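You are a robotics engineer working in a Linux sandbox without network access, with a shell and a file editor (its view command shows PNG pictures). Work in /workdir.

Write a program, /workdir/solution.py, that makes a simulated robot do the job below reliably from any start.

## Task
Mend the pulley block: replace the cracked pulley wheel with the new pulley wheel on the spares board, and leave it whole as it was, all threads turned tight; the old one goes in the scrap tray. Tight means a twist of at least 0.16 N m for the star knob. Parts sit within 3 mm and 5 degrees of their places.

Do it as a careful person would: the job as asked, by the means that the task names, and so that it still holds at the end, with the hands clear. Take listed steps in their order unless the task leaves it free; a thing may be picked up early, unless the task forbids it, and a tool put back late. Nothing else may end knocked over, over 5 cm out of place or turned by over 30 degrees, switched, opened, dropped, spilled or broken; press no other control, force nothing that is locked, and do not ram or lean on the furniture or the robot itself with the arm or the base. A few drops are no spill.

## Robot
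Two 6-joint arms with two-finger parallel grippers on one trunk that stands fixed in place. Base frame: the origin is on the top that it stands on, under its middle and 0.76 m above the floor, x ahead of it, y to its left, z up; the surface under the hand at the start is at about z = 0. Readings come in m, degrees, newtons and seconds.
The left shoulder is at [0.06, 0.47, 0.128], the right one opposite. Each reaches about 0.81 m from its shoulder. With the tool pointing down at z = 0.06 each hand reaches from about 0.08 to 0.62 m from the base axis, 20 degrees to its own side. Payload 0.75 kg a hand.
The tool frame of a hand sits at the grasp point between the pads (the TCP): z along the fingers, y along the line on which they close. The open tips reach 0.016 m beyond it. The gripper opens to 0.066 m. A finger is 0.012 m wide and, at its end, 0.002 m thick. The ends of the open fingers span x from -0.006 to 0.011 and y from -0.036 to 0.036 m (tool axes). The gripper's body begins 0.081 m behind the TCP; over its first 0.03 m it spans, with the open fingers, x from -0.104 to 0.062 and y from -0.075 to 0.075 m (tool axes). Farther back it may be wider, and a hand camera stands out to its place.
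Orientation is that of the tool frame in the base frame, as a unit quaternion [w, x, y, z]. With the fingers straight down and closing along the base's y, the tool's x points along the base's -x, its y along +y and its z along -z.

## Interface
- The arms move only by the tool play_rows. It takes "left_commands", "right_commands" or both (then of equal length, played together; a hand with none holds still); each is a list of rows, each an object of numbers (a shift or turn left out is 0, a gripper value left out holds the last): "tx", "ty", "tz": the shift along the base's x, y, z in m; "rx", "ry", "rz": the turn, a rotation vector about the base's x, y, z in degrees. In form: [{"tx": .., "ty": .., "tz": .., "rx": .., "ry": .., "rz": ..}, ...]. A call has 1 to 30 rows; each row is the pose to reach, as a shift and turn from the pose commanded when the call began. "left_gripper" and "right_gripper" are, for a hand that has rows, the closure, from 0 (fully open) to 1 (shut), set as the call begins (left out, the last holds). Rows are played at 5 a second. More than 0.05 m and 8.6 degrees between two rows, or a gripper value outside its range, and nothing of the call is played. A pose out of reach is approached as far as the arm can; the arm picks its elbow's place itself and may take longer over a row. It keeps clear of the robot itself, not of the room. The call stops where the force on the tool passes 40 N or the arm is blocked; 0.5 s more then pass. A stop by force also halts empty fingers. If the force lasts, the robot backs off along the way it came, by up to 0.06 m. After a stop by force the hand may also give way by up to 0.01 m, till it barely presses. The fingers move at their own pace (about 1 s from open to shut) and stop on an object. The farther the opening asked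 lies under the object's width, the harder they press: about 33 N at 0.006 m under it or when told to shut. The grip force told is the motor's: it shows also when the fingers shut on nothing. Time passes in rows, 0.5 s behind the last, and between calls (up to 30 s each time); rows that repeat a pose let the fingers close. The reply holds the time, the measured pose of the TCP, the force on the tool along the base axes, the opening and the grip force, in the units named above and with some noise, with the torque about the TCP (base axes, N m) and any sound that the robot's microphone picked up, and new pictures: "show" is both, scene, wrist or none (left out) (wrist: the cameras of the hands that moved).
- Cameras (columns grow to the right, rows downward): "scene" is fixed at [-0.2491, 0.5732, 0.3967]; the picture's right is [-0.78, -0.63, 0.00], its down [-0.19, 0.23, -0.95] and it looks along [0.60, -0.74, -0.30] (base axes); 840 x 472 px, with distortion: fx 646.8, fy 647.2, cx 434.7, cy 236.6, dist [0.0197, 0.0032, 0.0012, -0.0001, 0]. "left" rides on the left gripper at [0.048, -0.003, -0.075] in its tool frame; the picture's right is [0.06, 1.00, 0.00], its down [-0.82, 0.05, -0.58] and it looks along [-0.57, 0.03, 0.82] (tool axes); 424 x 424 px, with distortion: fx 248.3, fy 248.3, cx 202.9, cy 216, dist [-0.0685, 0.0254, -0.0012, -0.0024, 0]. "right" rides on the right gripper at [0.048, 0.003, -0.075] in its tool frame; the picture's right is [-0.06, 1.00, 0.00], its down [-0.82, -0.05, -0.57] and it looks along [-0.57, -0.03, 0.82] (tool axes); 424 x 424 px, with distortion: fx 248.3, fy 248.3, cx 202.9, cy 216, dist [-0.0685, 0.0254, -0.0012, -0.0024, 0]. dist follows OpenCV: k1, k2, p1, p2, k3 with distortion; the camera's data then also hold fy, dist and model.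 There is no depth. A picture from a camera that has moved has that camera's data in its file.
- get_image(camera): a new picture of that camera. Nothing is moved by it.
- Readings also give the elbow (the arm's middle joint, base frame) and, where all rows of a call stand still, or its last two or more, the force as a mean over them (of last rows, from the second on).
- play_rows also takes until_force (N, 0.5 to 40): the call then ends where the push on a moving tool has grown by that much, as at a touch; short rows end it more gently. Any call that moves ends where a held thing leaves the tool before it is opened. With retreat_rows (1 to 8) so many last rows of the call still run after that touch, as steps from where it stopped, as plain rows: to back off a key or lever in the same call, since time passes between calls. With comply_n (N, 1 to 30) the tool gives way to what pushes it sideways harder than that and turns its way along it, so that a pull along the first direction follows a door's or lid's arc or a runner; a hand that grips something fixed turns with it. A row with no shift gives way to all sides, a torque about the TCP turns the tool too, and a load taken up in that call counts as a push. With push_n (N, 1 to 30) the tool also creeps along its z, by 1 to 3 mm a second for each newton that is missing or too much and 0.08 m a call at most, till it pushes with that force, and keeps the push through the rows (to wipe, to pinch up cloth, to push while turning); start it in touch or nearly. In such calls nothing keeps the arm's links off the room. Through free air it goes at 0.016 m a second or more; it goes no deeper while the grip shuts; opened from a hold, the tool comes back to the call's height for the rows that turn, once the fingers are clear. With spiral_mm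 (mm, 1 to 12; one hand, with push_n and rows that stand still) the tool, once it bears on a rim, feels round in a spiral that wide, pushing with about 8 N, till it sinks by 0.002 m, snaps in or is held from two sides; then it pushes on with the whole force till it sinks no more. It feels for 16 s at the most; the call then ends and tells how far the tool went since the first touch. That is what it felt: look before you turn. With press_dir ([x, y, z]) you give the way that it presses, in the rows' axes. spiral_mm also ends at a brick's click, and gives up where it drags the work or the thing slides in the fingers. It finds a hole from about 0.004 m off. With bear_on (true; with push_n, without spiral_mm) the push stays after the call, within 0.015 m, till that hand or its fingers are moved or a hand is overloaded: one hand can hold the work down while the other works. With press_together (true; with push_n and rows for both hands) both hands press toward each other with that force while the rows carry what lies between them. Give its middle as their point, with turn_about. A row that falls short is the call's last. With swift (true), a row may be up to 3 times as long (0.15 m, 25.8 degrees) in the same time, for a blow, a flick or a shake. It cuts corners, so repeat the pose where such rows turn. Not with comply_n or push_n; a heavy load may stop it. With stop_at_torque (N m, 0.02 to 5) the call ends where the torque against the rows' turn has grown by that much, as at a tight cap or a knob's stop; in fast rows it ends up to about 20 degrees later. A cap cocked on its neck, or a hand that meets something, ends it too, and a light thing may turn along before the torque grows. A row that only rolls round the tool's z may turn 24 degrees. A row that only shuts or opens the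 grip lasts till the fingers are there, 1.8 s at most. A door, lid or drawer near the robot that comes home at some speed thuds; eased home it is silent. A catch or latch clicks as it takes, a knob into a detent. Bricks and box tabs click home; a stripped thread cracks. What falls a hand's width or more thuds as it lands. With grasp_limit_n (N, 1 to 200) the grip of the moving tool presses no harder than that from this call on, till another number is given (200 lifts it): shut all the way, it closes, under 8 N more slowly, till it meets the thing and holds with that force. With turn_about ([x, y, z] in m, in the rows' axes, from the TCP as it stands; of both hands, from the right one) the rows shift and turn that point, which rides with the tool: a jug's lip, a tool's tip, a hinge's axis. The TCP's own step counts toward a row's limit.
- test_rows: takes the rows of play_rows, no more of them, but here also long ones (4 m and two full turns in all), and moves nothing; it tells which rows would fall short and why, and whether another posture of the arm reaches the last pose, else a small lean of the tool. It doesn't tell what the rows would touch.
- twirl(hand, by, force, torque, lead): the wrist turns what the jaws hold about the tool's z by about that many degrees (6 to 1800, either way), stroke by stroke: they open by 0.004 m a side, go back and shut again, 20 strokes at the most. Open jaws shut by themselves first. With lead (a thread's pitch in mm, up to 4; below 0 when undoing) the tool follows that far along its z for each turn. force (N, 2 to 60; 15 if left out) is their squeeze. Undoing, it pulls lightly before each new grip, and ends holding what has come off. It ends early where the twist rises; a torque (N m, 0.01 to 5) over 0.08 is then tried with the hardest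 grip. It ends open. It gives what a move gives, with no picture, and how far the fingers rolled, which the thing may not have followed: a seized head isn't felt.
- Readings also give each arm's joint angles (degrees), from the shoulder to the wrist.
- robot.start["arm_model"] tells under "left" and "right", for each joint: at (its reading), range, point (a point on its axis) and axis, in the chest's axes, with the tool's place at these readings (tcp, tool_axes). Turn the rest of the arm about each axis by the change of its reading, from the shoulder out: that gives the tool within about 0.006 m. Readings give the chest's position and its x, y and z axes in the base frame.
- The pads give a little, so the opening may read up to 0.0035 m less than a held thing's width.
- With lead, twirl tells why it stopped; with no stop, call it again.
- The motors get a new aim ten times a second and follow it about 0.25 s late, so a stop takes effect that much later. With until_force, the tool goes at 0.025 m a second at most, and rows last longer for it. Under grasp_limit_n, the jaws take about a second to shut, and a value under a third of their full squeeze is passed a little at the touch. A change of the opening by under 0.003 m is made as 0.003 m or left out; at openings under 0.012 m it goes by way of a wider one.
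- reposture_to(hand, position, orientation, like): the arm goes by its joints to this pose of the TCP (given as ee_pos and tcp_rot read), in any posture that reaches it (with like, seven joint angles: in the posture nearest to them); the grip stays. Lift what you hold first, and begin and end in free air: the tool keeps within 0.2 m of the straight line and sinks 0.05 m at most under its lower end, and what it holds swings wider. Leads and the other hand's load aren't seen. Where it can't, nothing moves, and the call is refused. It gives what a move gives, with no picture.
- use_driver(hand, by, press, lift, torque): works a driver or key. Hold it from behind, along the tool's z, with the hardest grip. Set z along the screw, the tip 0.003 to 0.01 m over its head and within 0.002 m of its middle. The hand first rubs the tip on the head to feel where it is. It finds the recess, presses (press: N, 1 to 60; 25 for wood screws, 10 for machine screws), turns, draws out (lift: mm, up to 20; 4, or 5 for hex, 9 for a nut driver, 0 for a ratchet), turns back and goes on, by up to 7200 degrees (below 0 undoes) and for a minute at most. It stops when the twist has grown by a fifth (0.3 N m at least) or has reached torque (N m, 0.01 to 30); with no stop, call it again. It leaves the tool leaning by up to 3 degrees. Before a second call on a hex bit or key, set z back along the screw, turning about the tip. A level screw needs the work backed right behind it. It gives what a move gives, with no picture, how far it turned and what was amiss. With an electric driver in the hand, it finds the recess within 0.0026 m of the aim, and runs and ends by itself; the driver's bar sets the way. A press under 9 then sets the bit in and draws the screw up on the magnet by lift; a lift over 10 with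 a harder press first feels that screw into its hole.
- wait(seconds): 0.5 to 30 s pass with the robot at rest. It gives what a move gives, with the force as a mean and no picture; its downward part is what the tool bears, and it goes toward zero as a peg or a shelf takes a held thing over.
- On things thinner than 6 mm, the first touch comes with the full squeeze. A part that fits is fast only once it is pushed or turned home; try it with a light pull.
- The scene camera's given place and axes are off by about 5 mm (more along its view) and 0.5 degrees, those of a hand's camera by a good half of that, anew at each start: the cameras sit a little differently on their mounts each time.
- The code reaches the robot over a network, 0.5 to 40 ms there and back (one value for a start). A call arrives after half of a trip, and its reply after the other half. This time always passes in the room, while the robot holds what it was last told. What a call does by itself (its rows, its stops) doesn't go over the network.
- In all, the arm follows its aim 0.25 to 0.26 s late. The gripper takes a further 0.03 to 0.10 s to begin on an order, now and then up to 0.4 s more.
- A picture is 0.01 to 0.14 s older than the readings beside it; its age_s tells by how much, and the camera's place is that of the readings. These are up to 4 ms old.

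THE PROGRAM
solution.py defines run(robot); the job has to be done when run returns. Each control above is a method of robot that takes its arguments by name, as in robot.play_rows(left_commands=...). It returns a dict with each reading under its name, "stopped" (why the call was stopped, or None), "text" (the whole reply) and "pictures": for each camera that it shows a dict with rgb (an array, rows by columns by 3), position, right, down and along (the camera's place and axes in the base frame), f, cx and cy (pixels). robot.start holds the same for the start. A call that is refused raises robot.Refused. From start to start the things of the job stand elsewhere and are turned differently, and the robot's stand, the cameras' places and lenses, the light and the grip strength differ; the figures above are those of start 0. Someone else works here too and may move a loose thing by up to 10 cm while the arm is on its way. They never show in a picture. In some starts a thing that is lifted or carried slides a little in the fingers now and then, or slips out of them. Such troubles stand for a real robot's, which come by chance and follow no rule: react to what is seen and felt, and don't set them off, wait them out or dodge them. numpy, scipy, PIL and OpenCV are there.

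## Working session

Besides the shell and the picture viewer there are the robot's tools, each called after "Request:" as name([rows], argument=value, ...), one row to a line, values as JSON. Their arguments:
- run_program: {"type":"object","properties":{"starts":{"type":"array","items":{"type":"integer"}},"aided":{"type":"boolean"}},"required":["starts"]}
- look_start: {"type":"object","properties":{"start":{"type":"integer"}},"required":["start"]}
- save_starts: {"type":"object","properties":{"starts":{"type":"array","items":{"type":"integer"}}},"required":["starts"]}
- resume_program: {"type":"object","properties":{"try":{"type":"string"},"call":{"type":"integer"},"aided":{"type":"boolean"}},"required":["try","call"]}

Start 0 reads:
time_s: 0.0
left_ee_pos: [0.3391, 0.1036, 0.2258]
left_tcp_rot: [-0.004, 0.001, 1.0, 0.005]
left_ft_force: [0.8, -1.0, 0.6]
left_moment: [0.0, -0.01, -0.02]
left_finger_gap: 0.0661
left_finger_force: 0.1
left_joint angles: [52.7, 21.6, 0.0, 60.6, 0.0, 98.6, 52.6]
left_elbow: [0.1611, 0.3382, 0.3848]
right_ee_pos: [0.3539, -0.2227, 0.2276]
right_tcp_rot: [-0.004, -0.001, 1.0, -0.003]
right_ft_force: [0.1, 0.1, 0.4]
right_moment: [0.0, 0.03, 0.02]
right_finger_gap: 0.0661
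right_finger_force: 0.0
right_joint angles: [40.1, 5.2, 0.0, 83.7, 0.1, 91.7, 39.9]
right_elbow: [0.1259, -0.4149, 0.4207]
chest position: [-0.0001, 0.0002, 0.1279]
chest axes: [[1.0, -0.0004, 0.0], [0.0004, 1.0, 0.0], [0.0, 0.0, 1.0]]
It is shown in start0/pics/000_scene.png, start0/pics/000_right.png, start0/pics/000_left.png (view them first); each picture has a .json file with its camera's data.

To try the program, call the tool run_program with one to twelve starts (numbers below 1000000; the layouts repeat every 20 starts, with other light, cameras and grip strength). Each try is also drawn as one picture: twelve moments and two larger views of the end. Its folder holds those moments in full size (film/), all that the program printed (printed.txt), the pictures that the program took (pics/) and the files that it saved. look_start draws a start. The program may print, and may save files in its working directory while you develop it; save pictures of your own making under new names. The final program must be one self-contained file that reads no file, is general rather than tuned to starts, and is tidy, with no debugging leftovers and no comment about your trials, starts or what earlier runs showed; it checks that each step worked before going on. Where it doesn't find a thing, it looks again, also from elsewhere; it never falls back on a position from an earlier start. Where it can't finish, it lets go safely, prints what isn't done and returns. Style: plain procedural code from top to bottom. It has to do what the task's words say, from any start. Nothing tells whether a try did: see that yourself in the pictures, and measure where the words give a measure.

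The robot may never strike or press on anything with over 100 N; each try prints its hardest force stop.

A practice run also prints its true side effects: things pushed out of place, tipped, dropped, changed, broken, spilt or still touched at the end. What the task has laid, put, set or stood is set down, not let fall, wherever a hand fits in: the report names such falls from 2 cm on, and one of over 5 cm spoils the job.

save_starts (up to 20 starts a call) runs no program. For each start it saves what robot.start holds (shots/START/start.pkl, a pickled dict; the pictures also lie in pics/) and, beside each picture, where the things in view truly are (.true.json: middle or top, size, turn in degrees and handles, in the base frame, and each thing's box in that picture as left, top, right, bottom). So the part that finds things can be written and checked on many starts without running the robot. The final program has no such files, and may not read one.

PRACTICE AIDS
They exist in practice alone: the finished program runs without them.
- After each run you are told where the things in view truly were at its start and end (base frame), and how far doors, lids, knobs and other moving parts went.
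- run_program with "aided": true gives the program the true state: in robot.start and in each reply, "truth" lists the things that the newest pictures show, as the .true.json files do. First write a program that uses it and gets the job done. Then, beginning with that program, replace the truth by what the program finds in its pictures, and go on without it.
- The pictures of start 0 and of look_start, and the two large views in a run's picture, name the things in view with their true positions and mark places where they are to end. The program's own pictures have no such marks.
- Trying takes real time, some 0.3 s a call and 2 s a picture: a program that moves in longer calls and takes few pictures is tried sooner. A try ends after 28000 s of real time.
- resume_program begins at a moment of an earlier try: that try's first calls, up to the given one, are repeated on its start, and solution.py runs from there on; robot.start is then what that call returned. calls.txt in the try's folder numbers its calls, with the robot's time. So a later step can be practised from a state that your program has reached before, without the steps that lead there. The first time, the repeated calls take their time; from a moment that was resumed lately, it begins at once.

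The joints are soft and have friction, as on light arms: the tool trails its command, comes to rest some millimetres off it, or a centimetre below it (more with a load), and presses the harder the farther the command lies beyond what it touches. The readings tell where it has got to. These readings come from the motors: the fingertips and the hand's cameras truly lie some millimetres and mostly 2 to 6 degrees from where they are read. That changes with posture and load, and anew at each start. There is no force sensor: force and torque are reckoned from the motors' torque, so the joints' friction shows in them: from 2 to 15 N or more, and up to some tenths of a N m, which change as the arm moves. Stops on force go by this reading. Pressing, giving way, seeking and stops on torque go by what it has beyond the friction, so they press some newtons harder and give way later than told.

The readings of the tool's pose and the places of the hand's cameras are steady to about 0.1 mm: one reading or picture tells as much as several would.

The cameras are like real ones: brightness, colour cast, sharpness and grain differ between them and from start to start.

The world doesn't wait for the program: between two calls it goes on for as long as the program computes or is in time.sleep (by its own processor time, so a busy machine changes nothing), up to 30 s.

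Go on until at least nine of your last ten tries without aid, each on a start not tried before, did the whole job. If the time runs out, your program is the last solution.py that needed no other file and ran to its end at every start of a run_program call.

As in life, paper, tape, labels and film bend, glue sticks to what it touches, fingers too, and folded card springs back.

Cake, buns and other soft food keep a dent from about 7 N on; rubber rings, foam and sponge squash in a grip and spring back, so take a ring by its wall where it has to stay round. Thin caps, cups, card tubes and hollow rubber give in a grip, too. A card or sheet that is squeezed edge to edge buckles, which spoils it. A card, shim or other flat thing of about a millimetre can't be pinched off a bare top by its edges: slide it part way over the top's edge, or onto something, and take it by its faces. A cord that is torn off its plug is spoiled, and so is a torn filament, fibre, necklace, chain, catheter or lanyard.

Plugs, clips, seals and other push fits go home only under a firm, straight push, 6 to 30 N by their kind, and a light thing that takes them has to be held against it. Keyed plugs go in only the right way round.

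```bash
cd /workdir && ls -laR . | head -50 && cat start0/pics/*.json; nproc; free -g; python3 -c "import cv2, scipy, numpy; print(cv2.__version__, scipy.__version__, numpy.__version__)"; pip list 2>/dev/null
```

```text
.:
total 16
drwxr-xr-x  4 agent agent 4096 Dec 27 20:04 .
drwxr-xr-x 22 root  root  4096 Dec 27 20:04 ..
drwxr-xr-x  2 agent agent 4096 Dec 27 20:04 pics
drwxr-xr-x  3 agent agent 4096 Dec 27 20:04 start0

./pics:
total 8
drwxr-xr-x 2 agent agent 4096 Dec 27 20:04 .
drwxr-xr-x 4 agent agent 4096 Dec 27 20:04 ..

./start0:
total 12
drwxr-xr-x 3 agent agent 4096 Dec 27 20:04 .
drwxr-xr-x 4 agent agent 4096 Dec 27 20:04 ..
drwxr-xr-x 2 agent agent 4096 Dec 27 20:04 pics

./start0/pics:
total 932
drwxr-xr-x 2 agent agent   4096 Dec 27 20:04 .
drwxr-xr-x 3 agent agent   4096 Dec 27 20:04 ..
-rw-r--r-- 1 agent agent    276 Jan  1  1970 000_left.json
-rw-r--r-- 1 agent agent 186116 Jan  1  1970 000_left.png
-rw-r--r-- 1 agent agent    279 Jan  1  1970 000_right.json
-rw-r--r-- 1 agent agent 205215 Jan  1  1970 000_right.png
-rw-r--r-- 1 agent agent    277 Jan  1  1970 000_scene.json
-rw-r--r-- 1 agent agent 535709 Jan  1  1970 000_scene.png
{"position": [0.2915, 0.0995, 0.3022], "right": [-0.0586, 0.9982, 0.011], "down": [0.8213, 0.042, 0.5689], "along": [0.5674, 0.0423, -0.8223], "f": 248.3, "cx": 202.9, "cy": 216.0, "fy": 248.3, "dist": [-0.0685, 0.0254, -0.0012, -0.0024, 0], "model": "radial", "age_s": 0.061}{"position": [0.3069, -0.2207, 0.3039], "right": [0.0587, 0.9983, -0.0058], "down": [0.8211, -0.045, 0.569], "along": [0.5677, -0.0382, -0.8223], "f": 248.3, "cx": 202.9, "cy": 216.0, "fy": 248.3, "dist": [-0.0685, 0.0254, -0.0012, -0.0024, 0], "model": "radial", "age_s": 0.079}{"position": [-0.2491, 0.5732, 0.3967], "right": [-0.7775, -0.6289, 0.0], "down":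 [-0.189, 0.2336, -0.9538], "along": [0.5998, -0.7416, -0.3005], "f": 646.8, "cx": 434.7, "cy": 236.6, "fy": 647.2, "dist": [0.0197, 0.0032, 0.0012, -0.0001, 0], "model": "radial", "age_s": 0.081}2
               total        used        free      shared  buff/cache   available
Mem:               3           0           3           0           0           3
Swap:              0           0           0
4.12.0 1.16.1 2.3.5
```

View /workdir/start0/pics/000_scene.png

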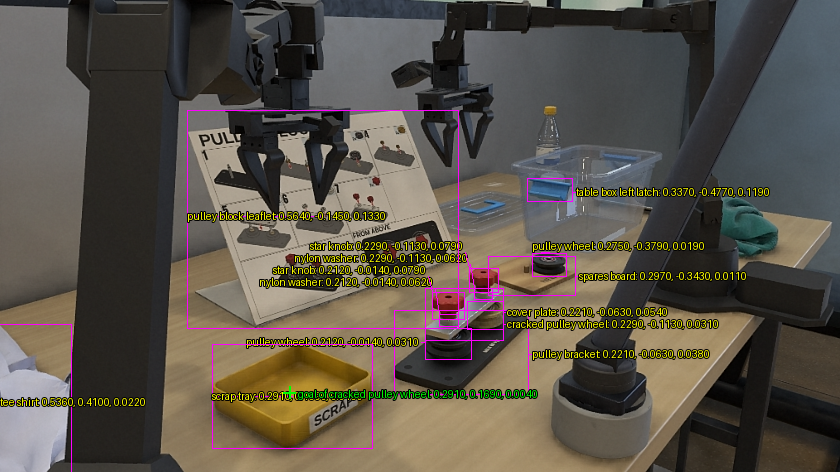

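View /workdir/start0/pics/000_right.png

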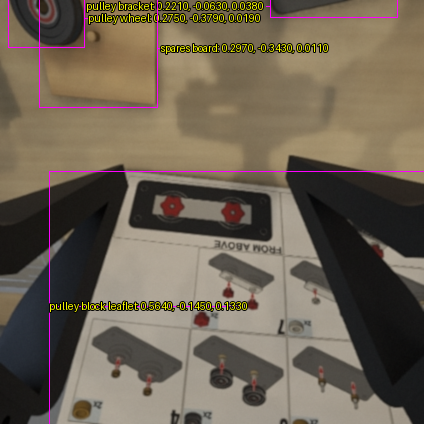

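View /workdir/start0/pics/000_left.png

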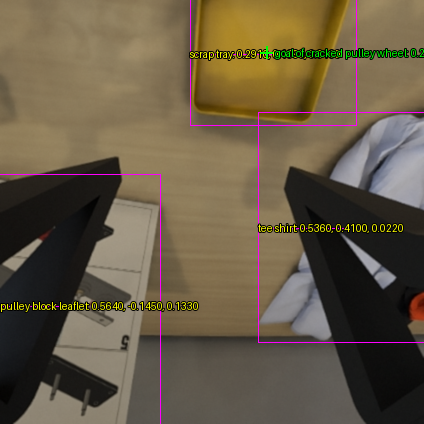

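Request:
save_starts(starts=[0,1,2,3,4,5,6,7,8,9,10,11,12,13,14,15,16,17,18,19])

```text
shots/0: start.pkl, pics/000_scene.true.json, pics/000_right.true.json, pics/000_left.true.json
shots/1: start.pkl, pics/000_scene.true.json, pics/000_right.true.json, pics/000_left.true.json
shots/2: start.pkl, pics/000_scene.true.json, pics/000_right.true.json, pics/000_left.true.json
shots/3: start.pkl, pics/000_scene.true.json, pics/000_right.true.json, pics/000_left.true.json
shots/4: start.pkl, pics/000_scene.true.json, pics/000_right.true.json, pics/000_left.true.json
shots/5: start.pkl, pics/000_scene.true.json, pics/000_right.true.json, pics/000_left.true.json
shots/6: start.pkl, pics/000_scene.true.json, pics/000_right.true.json, pics/000_left.true.json
shots/7: start.pkl, pics/000_scene.true.json, pics/000_right.true.json, pics/000_left.true.json
shots/8: start.pkl, pics/000_scene.true.json, pics/000_right.true.json, pics/000_left.true.json
shots/9: start.pkl, pics/000_scene.true.json, pics/000_right.true.json, pics/000_left.true.json
shots/10: start.pkl, pics/000_scene.true.json, pics/000_right.true.json, pics/000_left.true.json
shots/11: start.pkl, pics/000_scene.true.json, pics/000_right.true.json, pics/000_left.true.json
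shots/12: start.pkl, pics/000_scene.true.json, pics/000_right.true.json, pics/000_left.true.json
shots/13: start.pkl, pics/000_scene.true.json, pics/000_right.true.json, pics/000_left.true.json
shots/14: start.pkl, pics/000_scene.true.json, pics/000_right.true.json, pics/000_left.true.json
shots/15: start.pkl, pics/000_scene.true.json, pics/000_right.true.json, pics/000_left.true.json
shots/16: start.pkl, pics/000_scene.true.json, pics/000_right.true.json, pics/000_left.true.json
shots/17: start.pkl, pics/000_scene.true.json, pics/000_right.true.json, pics/000_left.true.json
shots/18: start.pkl, pics/000_scene.true.json, pics/000_right.true.json, pics/000_left.true.json
shots/19: start.pkl, pics/000_scene.true.json, pics/000_right.true.json, pics/000_left.true.json
```

```bash
cd /workdir && ls shots/0 shots/0/pics && cat shots/0/pics/000_scene.true.json && python3 -c "
import pickle,numpy as np
s=pickle.load(open('shots/0/start.pkl','rb'))
for k,v in s.items():
    if k=='pictures':
        for c,p in v.items(): print(c,{a:(b if a!='rgb' else b.shape) for a,b in p.items()})
    else: print(k,':',v)
"
```

```text
shots/0:
pics
start.pkl

shots/0/pics:
000_left.json
000_left.png
000_left.true.json
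000_right.json
000_right.png
000_right.true.json
000_scene.json
000_scene.png
000_scene.true.json
{"time_s": 0.0, "things": [{"name": "pulley bracket", "centre": [0.221, -0.063, 0.038], "size": [0.23, 0.09, 0.076], "yaw": -81.0, "tilt": 0, "foot_top_z": [0.0, 0.076], "box": [394, 310, 528, 394]}, {"name": "pulley wheel", "centre": [0.212, -0.014, 0.031], "size": [0.056, 0.056, 0.02], "yaw": -81.0, "tilt": 0, "foot_top_z": [0.021, 0.041], "box": [425, 328, 471, 359]}, {"name": "nylon washer", "centre": [0.212, -0.014, 0.062], "size": [0.023, 0.023, 0.008], "yaw": -81.0, "tilt": 0, "foot_top_z": [0.058, 0.066], "box": [439, 314, 458, 326]}, {"name": "pulley wheel", "centre": [0.275, -0.379, 0.019], "size": [0.056, 0.056, 0.02], "yaw": -87.0, "tilt": 0, "foot_top_z": [0.009, 0.029], "box": [532, 253, 566, 276]}, {"name": "nylon washer", "centre": [0.229, -0.113, 0.062], "size": [0.023, 0.023, 0.008], "yaw": -81.0, "tilt": 0, "foot_top_z": [0.058, 0.066], "box": [474, 288, 492, 299]}, {"name": "cover plate", "centre": [0.221, -0.063, 0.054], "size": [0.16, 0.034, 0.008], "yaw": -81.0, "tilt": 0, "foot_top_z": [0.05, 0.058], "box": [425, 288, 503, 340]}, {"name": "star knob", "centre": [0.212, -0.014, 0.079], "size": [0.039, 0.036, 0.025], "yaw": -81.0, "tilt": 0, "foot_top_z": [0.067, 0.092], "box": [432, 292, 464, 319]}, {"name": "star knob", "centre": [0.229, -0.113, 0.079], "size": [0.039, 0.036, 0.025], "yaw": -81.0, "tilt": 0, "foot_top_z": [0.067, 0.092], "box": [469, 268, 498, 292]}, {"name": "cracked pulley wheel", "centre": [0.229, -0.113, 0.031], "size": [0.056, 0.056, 0.02], "yaw": -81.0, "tilt": 0, "foot_top_z": [0.021, 0.041], "box": [467, 301, 503, 329]}, {"name": "scrap", "top": [0.291, 0.169, 0.004], "size": [0.124, 0.124], "yaw": -89.0}, {"name": "scrap tray",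 "centre": [0.291, 0.169, 0.016], "size": [0.13, 0.13, 0.032], "yaw": -89.0, "tilt": 0, "foot_top_z": [0.0, 0.032], "box": [212, 344, 372, 448]}, {"name": "spares board", "centre": [0.297, -0.343, 0.011], "size": [0.12, 0.12, 0.022], "yaw": -96.0, "tilt": 0, "foot_top_z": [0.0, 0.022], "box": [488, 256, 575, 295]}, {"name": "pulley block leaflet", "centre": [0.564, -0.145, 0.133], "size": [0.42, 0.193, 0.265], "yaw": -96.0, "tilt": 0, "foot_top_z": [0.0, 0.265], "box": [187, 110, 458, 328]}, {"name": "table box left latch", "centre": [0.337, -0.477, 0.119], "handles": [[0.337, -0.478, 0.111]], "moves": "turns", "axis": [-1.0, -0.02, 0.0], "pivot": [0.337, -0.484, 0.138], "now": 148.0, "shut_open": [0.0, 150.0], "box": [527, 178, 572, 201]}, {"name": "tee shirt", "centre": [0.536, 0.41, 0.022], "corners": [[0.351, 0.325, 0.009], [0.791, 0.296, 0.003], [0.796, 0.495, 0.013], [0.291, 0.445, 0.002]], "top_z": 0.077, "own_corners": [[0.791, 0.296, 0.003], [0.791, 0.458, 0.009], [0.446, 0.505, 0.035], [0.435, 0.303, 0.046]], "lies_open": 0.34, "neck": [0.315, 0.414, 0.008], "box": [-5, 324, 71, 485]}]}stopped : None
text : time_s: 0.0
left_ee_pos: [0.3391, 0.1036, 0.2258]
left_tcp_rot: [-0.004, 0.001, 1.0, 0.005]
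left_ft_force: [0.8, -1.0, 0.6]
left_moment: [0.0, -0.01, -0.02]
left_finger_gap: 0.0661
left_finger_force: 0.1
left_joint angles: [52.7, 21.6, 0.0, 60.6, 0.0, 98.6, 52.6]
left_elbow: [0.1611, 0.3382, 0.3848]
right_ee_pos: [0.3539, -0.2227, 0.2276]
right_tcp_rot: [-0.004, -0.001, 1.0, -0.003]
right_ft_force: [0.1, 0.1, 0.4]
right_moment: [0.0, 0.03, 0.02]
right_finger_gap: 0.0661
right_finger_force: 0.0
right_joint angles: [40.1, 5.2, 0.0, 83.7, 0.1, 91.7, 39.9]
right_elbow: [0.1259, -0.4149, 0.4207]
chest position: [-0.0001, 0.0002, 0.1279]
chest axes: [[1.0, -0.0004, 0.0], [0.0004, 1.0, 0.0], [0.0, 0.0, 1.0]]
time_s : 0.0
left_ee_pos : [0.3391, 0.1036, 0.2258]
left_tcp_rot : [-0.004, 0.001, 1.0, 0.005]
left_ft_force : [0.8, -1.0, 0.6]
left_moment : [0.0, -0.01, -0.02]
left_finger_gap : 0.0661
left_finger_force : 0.1
left_joint angles : [52.7, 21.6, 0.0, 60.6, 0.0, 98.6, 52.6]
left_elbow : [0.1611, 0.3382, 0.3848]
right_ee_pos : [0.3539, -0.2227, 0.2276]
right_tcp_rot : [-0.004, -0.001, 1.0, -0.003]
right_ft_force : [0.1, 0.1, 0.4]
right_moment : [0.0, 0.03, 0.02]
right_finger_gap : 0.0661
right_finger_force : 0.0
right_joint angles : [40.1, 5.2, 0.0, 83.7, 0.1, 91.7, 39.9]
right_elbow : [0.1259, -0.4149, 0.4207]
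chest position : [-0.0001, 0.0002, 0.1279]
chest axes : [[1.0, -0.0004, 0.0], [0.0004, 1.0, 0.0], [0.0, 0.0, 1.0]]
scene {'position': array([-0.2491,  0.5732,  0.3967]), 'right': array([-0.7775, -0.6289,  0.    ]), 'down': array([-0.189 ,  0.2336, -0.9538]), 'along': array([ 0.5998, -0.7416, -0.3005]), 'f': 646.8, 'cx': 434.7, 'cy': 236.6, 'fy': 647.2, 'dist': array([ 0.0197,  0.0032,  0.0012, -0.0001,  0.    ]), 'model': 'radial', 'age_s': 0.081, 'rgb': (472, 840, 3)}
right {'position': array([ 0.3069, -0.2207,  0.3039]), 'right': array([ 0.0587,  0.9983, -0.0058]), 'down': array([ 0.8211, -0.045 ,  0.569 ]), 'along': array([ 0.5677, -0.0382, -0.8223]), 'f': 248.3, 'cx': 202.9, 'cy': 216.0, 'fy': 248.3, 'dist': array([-0.0685,  0.0254, -0.0012, -0.0024,  0.    ]), 'model': 'radial', 'age_s': 0.079, 'rgb': (424, 424, 3)}
left {'position': array([0.2915, 0.0995, 0.3022]), 'right': array([-0.0586,  0.9982,  0.011 ]), 'down': array([0.8213, 0.042 , 0.5689]), 'along': array([ 0.5674,  0.0423, -0.8223]), 'f': 248.3, 'cx': 202.9, 'cy': 216.0, 'fy': 248.3, 'dist': array([-0.0685,  0.0254, -0.0012, -0.0024,  0.    ]), 'model': 'radial', 'age_s': 0.061, 'rgb': (424, 424, 3)}
arm_model : {'left': {'at': [52.68, 21.63, 0.0, 60.58, 0.04, 98.59, 52.59], 'range': [[-175.0, 175.0], [-104.0, 70.0], [0.0, 0.0], [2.0, 178.0], [-175.0, 175.0], [-105.0, 126.0], [-175.0, 175.0]], 'point': [[0.06, 0.47, -0.048], [0.06, 0.47, 0.0], [0.06, 0.47, 0.0], [0.1606, 0.338, 0.257], [0.2807, 0.1804, 0.284], [0.3408, 0.1016, 0.2976], [0.3399, 0.1028, 0.1929]], 'axis': [[0.0, 0.0, -1.0], [0.7953, 0.6062, 0.0], [0.0, 0.0, 0.0], [0.7953, 0.6062, 0.0], [-0.6006, 0.788, -0.1355], [0.7953, 0.6062, -0.0006], [0.0089, -0.0107, 0.9999]], 'slides': [False, False, False, False, False, False, False], 'tcp': [0.3391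, 0.1038, 0.0979], 'tool_axes': [[-1.0, 0.0009, 0.0082], [0.001, 0.9999, 0.0107], [-0.0082, 0.0107, -0.9999]]}, 'right': {'at': [40.05, 5.16, 0.0, 83.71, 0.09, 91.7, 39.93], 'range': [[-175.0, 175.0], [-104.0, 70.0], [0.0, 0.0], [2.0, 178.0], [-175.0, 175.0], [-105.0, 126.0], [-175.0, 175.0]], 'point': [[0.06, -0.47, -0.048], [0.06, -0.47, 0.0], [0.06, -0.47, 0.0], [0.126, -0.4145, 0.2935], [0.2791, -0.2858, 0.2974], [0.3556, -0.2215, 0.2994], [0.3547, -0.222, 0.1947]], 'axis': [[0.0, 0.0, 1.0], [-0.6435, 0.7655, 0.0], [0.0, 0.0, 0.0], [-0.6435, 0.7655, 0.0], [0.7653, 0.6433, 0.0198], [-0.6435, 0.7655, 0.0015], [-0.0086, -0.0052, -1.0]], 'slides': [False, False, False, False, False, False, False], 'tcp': [0.354, -0.2225, 0.0997], 'tool_axes': [[-1.0, -0.0013, 0.0078], [-0.0014, 1.0, -0.0052], [-0.0078, -0.0052, -1.0]]}}
```

```bash
cd /workdir && mkdir -p my && python3 -c "
import cv2,numpy as np
for k in range(4):
    ims=[cv2.imread(f'shots/{i}/pics/000_scene.png') for i in range(k*6,min(20,k*6+6))]
    while len(ims)<6: ims.append(np.zeros_like(ims[0]))
    for j,im in enumerate(ims): cv2.putText(im,str(k*6+j),(10,30),0,1,(0,255,255),2)
    cv2.imwrite(f'my/m{k}.png',np.vstack([np.hstack(ims[i:i+2]) for i in (0,2,4)]))
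"
```

```text
(no output)
```

View /workdir/my/m0.png

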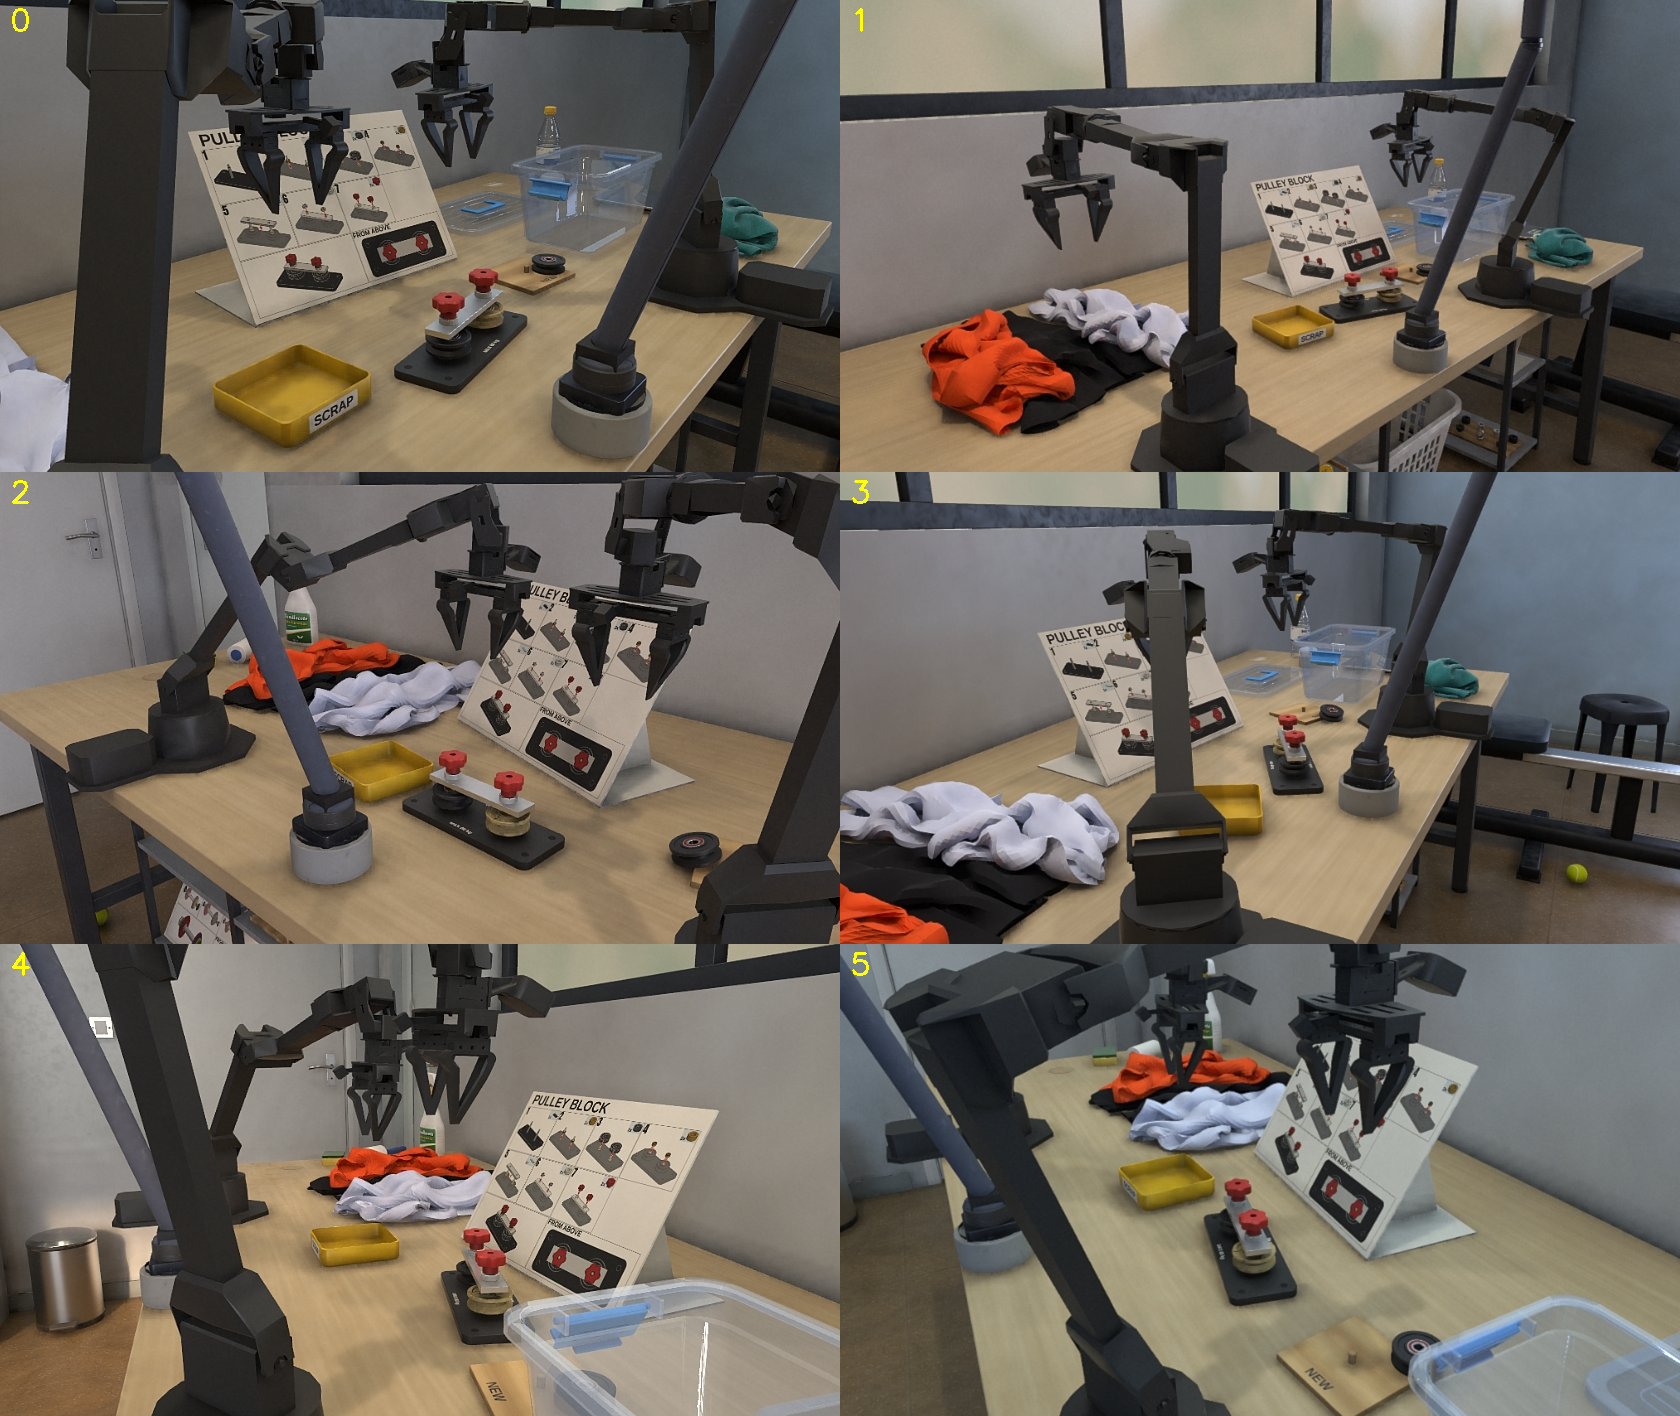

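View /workdir/my/m1.png

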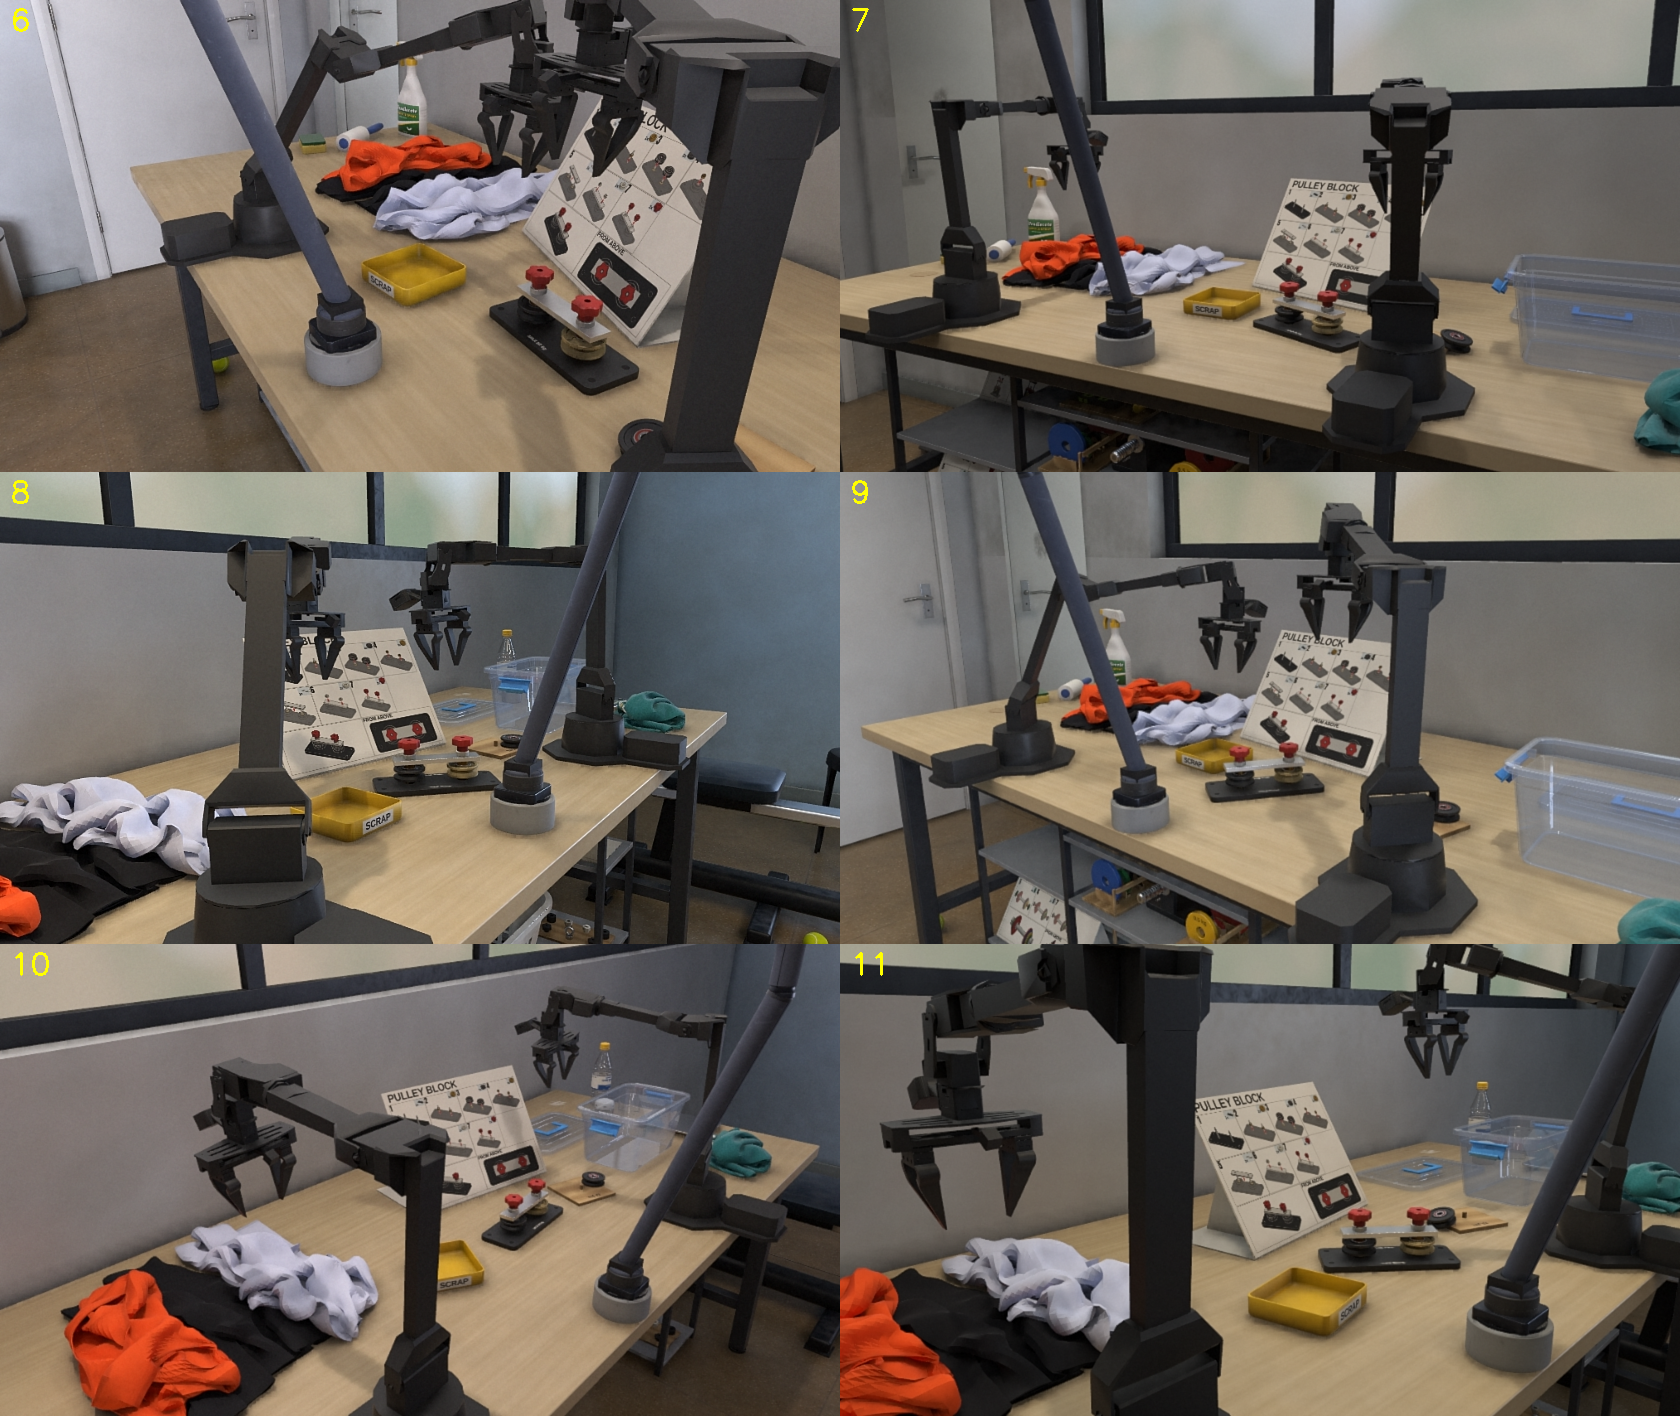

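```bash
cd /workdir && python3 -c "
import json,pickle
for i in range(20):
    T={}
    L=[]
    for c in ('scene','left','right'):
        for t in json.load(open(f'shots/{i}/pics/000_{c}.true.json'))['things']:
            k=(t['name'],tuple(t.get('centre',t.get('top',[0]))))
            T[k]=t
    s=pickle.load(open(f'shots/{i}/start.pkl','rb'))
    print('---',i,s['left_ee_pos'],s['right_ee_pos'],s['pictures']['scene']['position'],s['arm_model']['left']['point'][1],s['chest position'])
    oth=[]
    for (n,c),t in sorted(T.items()):
        if n in ('pulley bracket','cracked pulley wheel','spares board','scrap tray','pulley block leaflet') or (n=='pulley wheel' and c[2]<0.025):
            print('   ',n,c,t.get('size'),t.get('yaw'))
        elif n not in ('star knob','nylon washer','cover plate','pulley wheel','scrap'): oth.append((n,c[:2]))
    print('    oth',oth)
"
```

```text
--- 0 [0.3391, 0.1036, 0.2258] [0.3539, -0.2227, 0.2276] [-0.2491  0.5732  0.3967] [0.06, 0.47, 0.0] [-0.0001, 0.0002, 0.1279]
    cracked pulley wheel (0.229, -0.113, 0.031) [0.056, 0.056, 0.02] -81.0
    pulley block leaflet (0.564, -0.145, 0.133) [0.42, 0.193, 0.265] -96.0
    pulley bracket (0.221, -0.063, 0.038) [0.23, 0.09, 0.076] -81.0
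    pulley wheel (0.275, -0.379, 0.019) [0.056, 0.056, 0.02] -87.0
    scrap tray (0.291, 0.169, 0.016) [0.13, 0.13, 0.032] -89.0
    spares board (0.297, -0.343, 0.011) [0.12, 0.12, 0.022] -96.0
    oth [('table box left latch', (0.337, -0.477)), ('tee shirt', (0.536, 0.41))]
--- 1 [0.3969, 0.4704, 0.2638] [0.2923, -0.3956, 0.2694] [-0.5999  0.9921  0.5317] [0.06, 0.47, 0.0] [0.0001, 0.0, 0.1278]
    cracked pulley wheel (0.212, -0.202, 0.031) [0.056, 0.056, 0.02] -111.0
    pulley block leaflet (0.501, -0.301, 0.133) [0.42, 0.193, 0.265] -92.0
    pulley bracket (0.23, -0.156, 0.038) [0.23, 0.09, 0.076] -111.0
    pulley wheel (0.268, -0.457, 0.019) [0.056, 0.056, 0.02] -143.0
    spares board (0.309, -0.442, 0.011) [0.12, 0.12, 0.022] -89.0
    oth [('shorts', (0.539, 0.509)), ('sports vest', (0.52, 0.607)), ('table box left latch', (0.337, -0.577)), ('tee shirt', (0.536, 0.31))]
--- 2 [0.2902, 0.0064, 0.2253] [0.2552, -0.2463, 0.2285] [-0.4204 -0.5688  0.4393] [0.06, 0.47, 0.0] [0.0001, -0.0, 0.128]
    cracked pulley wheel (0.188, -0.13, 0.031) [0.056, 0.056, 0.02] -93.0
    pulley block leaflet (0.506, -0.012, 0.133) [0.42, 0.193, 0.265] -110.0
    pulley bracket (0.19, -0.08, 0.038) [0.23, 0.09, 0.076] -93.0
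    pulley wheel (0.299, -0.332, 0.018) [0.056, 0.056, 0.02] 107.0
    scrap tray (0.2, 0.132, 0.016) [0.13, 0.13, 0.032] -101.0
    spares board (0.319, -0.392, 0.011) [0.12, 0.12, 0.022] -75.0
    oth [('brass spacer', (0.188, -0.13))]
--- 3 [0.3498, 0.0557, 0.2251] [0.2617, -0.2395, 0.2611] [-0.2933  0.9678  0.4638] [0.06, 0.47, 0.0] [-0.0001, 0.0, 0.1279]
    cracked pulley wheel (0.207, -0.128, 0.031) [0.056, 0.056, 0.02] -59.0
    pulley block leaflet (0.509, -0.087, 0.133) [0.42, 0.193, 0.265] -97.0
    pulley bracket (0.181, -0.086, 0.038) [0.23, 0.09, 0.076] -59.0
    pulley wheel (0.227, -0.423, 0.016) [0.056, 0.056, 0.02] 87.0
    scrap tray (0.196, 0.152, 0.016) [0.13, 0.13, 0.032] -61.0
    spares board (0.301, -0.429, 0.011) [0.12, 0.12, 0.022] -109.0
    oth [('table box left latch', (0.287, -0.527)), ('tee shirt', (0.486, 0.36))]
--- 4 [0.2902, 0.0131, 0.2254] [0.2973, -0.295, 0.2843] [ 0.0538 -0.9522  0.3408] [0.06, 0.47, 0.0] [-0.0, -0.0001, 0.128]
    cracked pulley wheel (0.376, -0.233, 0.031) [0.056, 0.056, 0.02] -103.0
    pulley block leaflet (0.59, -0.085, 0.133) [0.42, 0.193, 0.265] -85.0
    pulley bracket (0.388, -0.184, 0.038) [0.23, 0.09, 0.076] -103.0
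    pulley wheel (0.375, -0.456, 0.019) [0.056, 0.056, 0.02] 115.0
    scrap tray (0.275, 0.108, 0.016) [0.13, 0.13, 0.032] -90.0
    spares board (0.351, -0.415, 0.011) [0.12, 0.12, 0.022] -99.0
    oth [('table box left latch', (0.337, -0.527))]
--- 5 [0.2901, -0.0002, 0.225] [0.3177, -0.3997, 0.2912] [-0.0282 -0.8932  0.4991] [0.06, 0.47, 0.0] [-0.0001, 0.0001, 0.128]
    cracked pulley wheel (0.299, -0.222, 0.031) [0.056, 0.056, 0.02] -104.0
    pulley block leaflet (0.565, -0.066, 0.133) [0.42, 0.193, 0.265] -94.0
    pulley bracket (0.311, -0.174, 0.038) [0.23, 0.09, 0.076] -104.0
    pulley wheel (0.376, -0.47, 0.019) [0.056, 0.056, 0.02] 84.0
    scrap tray (0.284, 0.083, 0.016) [0.13, 0.13, 0.032] -88.0
    spares board (0.312, -0.437, 0.011) [0.12, 0.12, 0.022] -83.0
    oth [('storage box', (0.34, -0.75)), ('table box left latch', (0.337, -0.577)), ('tee shirt', (0.536, 0.31))]
--- 6 [0.289, 0.0189, 0.2251] [0.2323, -0.1738, 0.2945] [-0.2814 -0.6855  0.5019] [0.06, 0.47, 0.0] [0.0, 0.0001, 0.1279]
    cracked pulley wheel (0.27, -0.163, 0.031) [0.056, 0.056, 0.02] -94.0
    pulley block leaflet (0.508, -0.008, 0.133) [0.42, 0.193, 0.265] -107.0
    pulley bracket (0.273, -0.113, 0.038) [0.23, 0.09, 0.076] -94.0
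    pulley wheel (0.202, -0.332, 0.018) [0.056, 0.056, 0.02] 160.0
    scrap tray (0.196, 0.154, 0.016) [0.13, 0.13, 0.032] -83.0
    spares board (0.268, -0.385, 0.011) [0.12, 0.12, 0.022] -85.0
    oth [('tee shirt', (0.486, 0.36))]
--- 7 [0.3962, 0.47, 0.2532] [0.2668, -0.4137, 0.2571] [-0.8584 -0.7123  0.3846] [0.06, 0.47, 0.0] [-0.0001, 0.0, 0.1279]
    cracked pulley wheel (0.237, -0.281, 0.031) [0.056, 0.056, 0.02] -109.0
    pulley bracket (0.253, -0.234, 0.038) [0.23, 0.09, 0.076] -109.0
    pulley wheel (0.289, -0.507, 0.017) [0.056, 0.056, 0.02] 156.0
    spares board (0.296, -0.436, 0.011) [0.12, 0.12, 0.022] -91.0
    oth [('brass spacer', (0.237, -0.281)), ('brass spacer', (0.27, -0.187)), ('shorts', (0.539, 0.509)), ('sports vest', (0.52, 0.607)), ('table box left latch', (0.337, -0.577)), ('tee shirt', (0.536, 0.31))]
--- 8 [0.342, 0.0922, 0.2261] [0.2457, -0.1542, 0.2274] [-0.4282  0.8786  0.3717] [0.06, 0.47, 0.0] [-0.0, 0.0, 0.1282]
    cracked pulley wheel (0.181, -0.116, 0.031) [0.056, 0.056, 0.02] -134.0
    pulley block leaflet (0.513, -0.175, 0.133) [0.42, 0.193, 0.265] -102.0
    pulley bracket (0.216, -0.08, 0.038) [0.23, 0.09, 0.076] -134.0
    pulley wheel (0.221, -0.402, 0.019) [0.056, 0.056, 0.02] 41.0
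    scrap tray (0.232, 0.149, 0.016) [0.13, 0.13, 0.032] -92.0
    spares board (0.253, -0.378, 0.011) [0.12, 0.12, 0.022] -99.0
    oth [('brass spacer', (0.181, -0.116)), ('brass spacer', (0.25, -0.044)), ('tee shirt', (0.486, 0.36))]
--- 9 [0.3407, 0.0967, 0.2265] [0.2794, -0.2177, 0.3263] [-0.6875 -0.8581  0.4618] [0.06, 0.47, 0.0] [0.0, -0.0, 0.128]
    cracked pulley wheel (0.298, -0.101, 0.031) [0.056, 0.056, 0.02] -37.0
    pulley block leaflet (0.569, -0.009, 0.133) [0.42, 0.193, 0.265] -98.0
    pulley bracket (0.258, -0.071, 0.038) [0.23, 0.09, 0.076] -37.0
    pulley wheel (0.334, -0.416, 0.019) [0.056, 0.056, 0.02] -175.0
    scrap tray (0.322, 0.128, 0.016) [0.13, 0.13, 0.032] -93.0
    spares board (0.296, -0.392, 0.011) [0.12, 0.12, 0.022] -107.0
    oth [('brass spacer', (0.218, -0.041)), ('brass spacer', (0.298, -0.101)), ('table box left latch', (0.337, -0.527))]
--- 10 [0.3969, 0.4703, 0.2657] [0.4179, -0.4089, 0.27] [-0.4135  0.9567  0.7073] [0.06, 0.47, 0.0] [-0.0002, 0.0, 0.1279]
    cracked pulley wheel (0.317, -0.192, 0.031) [0.056, 0.056, 0.02] -85.0
    pulley block leaflet (0.571, -0.239, 0.133) [0.42, 0.193, 0.265] -100.0
    pulley bracket (0.313, -0.142, 0.038) [0.23, 0.09, 0.076] -85.0
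    pulley wheel (0.303, -0.434, 0.019) [0.056, 0.056, 0.02] -35.0
    spares board (0.307, -0.382, 0.011) [0.12, 0.12, 0.022] -108.0
    oth [('shorts', (0.539, 0.559)), ('sports vest', (0.52, 0.657)), ('table box left latch', (0.337, -0.527)), ('tee shirt', (0.536, 0.36))]
--- 11 [0.3962, 0.4702, 0.2047] [0.3007, -0.291, 0.3181] [-0.3074  0.7174  0.3991] [0.06, 0.47, 0.0] [-0.0001, 0.0002, 0.128]
    cracked pulley wheel (0.253, -0.188, 0.031) [0.056, 0.056, 0.02] -131.0
    pulley bracket (0.286, -0.15, 0.038) [0.23, 0.09, 0.076] -131.0
    pulley wheel (0.325, -0.383, 0.018) [0.056, 0.056, 0.02] 16.0
    oth [('brass spacer', (0.253, -0.188)), ('brass spacer', (0.319, -0.112)), ('shorts', (0.539, 0.509)), ('sports vest', (0.52, 0.607)), ('table box left latch', (0.337, -0.577)), ('tee shirt', (0.536, 0.31))]
--- 12 [0.3968, 0.4706, 0.2604] [0.3433, -0.4641, 0.263] [-0.737  -0.8691  0.6623] [0.06, 0.47, 0.0] [-0.0, -0.0002, 0.128]
    cracked pulley wheel (0.238, -0.214, 0.031) [0.056, 0.056, 0.02] -61.0
    pulley bracket (0.214, -0.17, 0.038) [0.23, 0.09, 0.076] -61.0
    pulley wheel (0.233, -0.457, 0.019) [0.056, 0.056, 0.02] -66.0
    spares board (0.259, -0.486, 0.011) [0.12, 0.12, 0.022] -101.0
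    oth [('shorts', (0.489, 0.509)), ('sports vest', (0.47, 0.607)), ('storage box', (0.29, -0.75)), ('table box left latch', (0.287, -0.577)), ('tee shirt', (0.486, 0.31))]
--- 13 [0.29, 0.0185, 0.2251] [0.3169, -0.2735, 0.2823] [-0.6248  0.6554  0.5122] [0.06, 0.47, 0.0] [-0.0001, 0.0, 0.1279]
    cracked pulley wheel (0.197, -0.134, 0.031) [0.056, 0.056, 0.02] -140.0
    pulley block leaflet (0.522, -0.103, 0.133) [0.42, 0.193, 0.265] -83.0
    pulley bracket (0.236, -0.102, 0.038) [0.23, 0.09, 0.076] -140.0
    pulley wheel (0.245, -0.382, 0.019) [0.056, 0.056, 0.02] 0.0
    scrap tray (0.267, 0.137, 0.016) [0.13, 0.13, 0.032] -97.0
    spares board (0.254, -0.347, 0.011) [0.12, 0.12, 0.022] -106.0
    oth [('brass spacer', (0.197, -0.134)), ('brass spacer', (0.274, -0.07)), ('table box left latch', (0.287, -0.527))]
--- 14 [0.3959, 0.4694, 0.2048] [0.3278, -0.384, 0.3439] [-0.3996  0.6817  0.4343] [0.06, 0.47, 0.0] [-0.0001, 0.0003, 0.1278]
    cracked pulley wheel (0.292, -0.221, 0.031) [0.056, 0.056, 0.02] -114.0
    pulley bracket (0.312, -0.175, 0.038) [0.23, 0.09, 0.076] -114.0
    pulley wheel (0.238, -0.46, 0.017) [0.056, 0.056, 0.02] -104.0
    oth [('brass spacer', (0.292, -0.221)), ('brass spacer', (0.332, -0.13)), ('shorts', (0.489, 0.559)), ('sports vest', (0.47, 0.657)), ('table box left latch', (0.287, -0.527)), ('tee shirt', (0.486, 0.36))]
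--- 15 [0.3452, 0.0799, 0.2251] [0.3854, -0.2571, 0.2274] [-0.1728  0.5497  0.4963] [0.06, 0.47, 0.0] [0.0001, -0.0001, 0.1281]
    cracked pulley wheel (0.286, -0.143, 0.031) [0.056, 0.056, 0.02] -114.0
    pulley block leaflet (0.544, -0.112, 0.133) [0.42, 0.193, 0.265] -98.0
    pulley bracket (0.306, -0.097, 0.038) [0.23, 0.09, 0.076] -114.0
    pulley wheel (0.312, -0.375, 0.019) [0.056, 0.056, 0.02] -112.0
    scrap tray (0.24, 0.143, 0.016) [0.13, 0.13, 0.032] -86.0
    spares board (0.298, -0.343, 0.011) [0.12, 0.12, 0.022] -90.0
    oth [('brass spacer', (0.327, -0.051)), ('table box left latch', (0.337, -0.527)), ('tee shirt', (0.536, 0.36))]
--- 16 [0.2904, 0.0042, 0.2257] [0.221, -0.1885, 0.3217] [-0.0882 -0.8431  0.466 ] [0.06, 0.47, 0.0] [0.0001, -0.0001, 0.1281]
    cracked pulley wheel (0.315, -0.17, 0.031) [0.056, 0.056, 0.02] -69.0
    pulley block leaflet (0.513, -0.143, 0.133) [0.42, 0.193, 0.265] -95.0
    pulley bracket (0.297, -0.123, 0.038) [0.23, 0.09, 0.076] -69.0
    pulley wheel (0.313, -0.397, 0.019) [0.056, 0.056, 0.02] -60.0
    scrap tray (0.274, 0.109, 0.016) [0.13, 0.13, 0.032] -57.0
    spares board (0.266, -0.365, 0.011) [0.12, 0.12, 0.022] -109.0
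    oth [('brass spacer', (0.315, -0.17)), ('table box left latch', (0.287, -0.527))]
--- 17 [0.2899, 0.0118, 0.2246] [0.2748, -0.2237, 0.2283] [-0.0904 -0.8569  0.4687] [0.06, 0.47, 0.0] [0.0001, -0.0, 0.1279]
    cracked pulley wheel (0.33, -0.194, 0.031) [0.056, 0.056, 0.02] -88.0
    pulley block leaflet (0.543, -0.173, 0.133) [0.42, 0.193, 0.265] -99.0
    pulley bracket (0.328, -0.144, 0.038) [0.23, 0.09, 0.076] -88.0
    pulley wheel (0.275, -0.431, 0.019) [0.056, 0.056, 0.02] 159.0
    scrap tray (0.232, 0.089, 0.016) [0.13, 0.13, 0.032] -73.0
    spares board (0.283, -0.379, 0.011) [0.12, 0.12, 0.022] -106.0
    oth [('table box left latch', (0.287, -0.527)), ('tee shirt', (0.486, 0.36))]
--- 18 [0.3968, 0.4705, 0.2599] [0.29, -0.357, 0.2645] [-1.000e-04  6.132e-01  9.074e-01] [0.06, 0.47, 0.0] [0.0001, -0.0001, 0.1279]
    cracked pulley wheel (0.236, -0.349, 0.031) [0.056, 0.056, 0.02] -118.0
    pulley block leaflet (0.525, -0.298, 0.133) [0.42, 0.193, 0.265] -99.0
    pulley bracket (0.259, -0.304, 0.038) [0.23, 0.09, 0.076] -118.0
    pulley wheel (0.311, -0.596, 0.019) [0.056, 0.056, 0.02] -154.0
    spares board (0.253, -0.547, 0.011) [0.12, 0.12, 0.022] -87.0
    oth [('shorts', (0.489, 0.409)), ('sports vest', (0.47, 0.507)), ('table box left latch', (0.287, -0.677)), ('tee shirt', (0.486, 0.21))]
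--- 19 [0.3471, 0.0708, 0.2246] [0.3409, -0.2425, 0.2497] [-0.2042  0.5634  0.5029] [0.06, 0.47, 0.0] [0.0001, 0.0, 0.128]
    cracked pulley wheel (0.233, -0.13, 0.031) [0.056, 0.056, 0.02] -65.0
    pulley block leaflet (0.481, -0.068, 0.133) [0.42, 0.193, 0.265] -80.0
    pulley bracket (0.212, -0.085, 0.038) [0.23, 0.09, 0.076] -65.0
    pulley wheel (0.218, -0.368, 0.019) [0.056, 0.056, 0.02] 178.0
    scrap tray (0.201, 0.149, 0.016) [0.13, 0.13, 0.032] -99.0
    spares board (0.254, -0.409, 0.011) [0.12, 0.12, 0.022] -84.0
    oth [('table box left latch', (0.287, -0.527)), ('tee shirt', (0.486, 0.36))]
```

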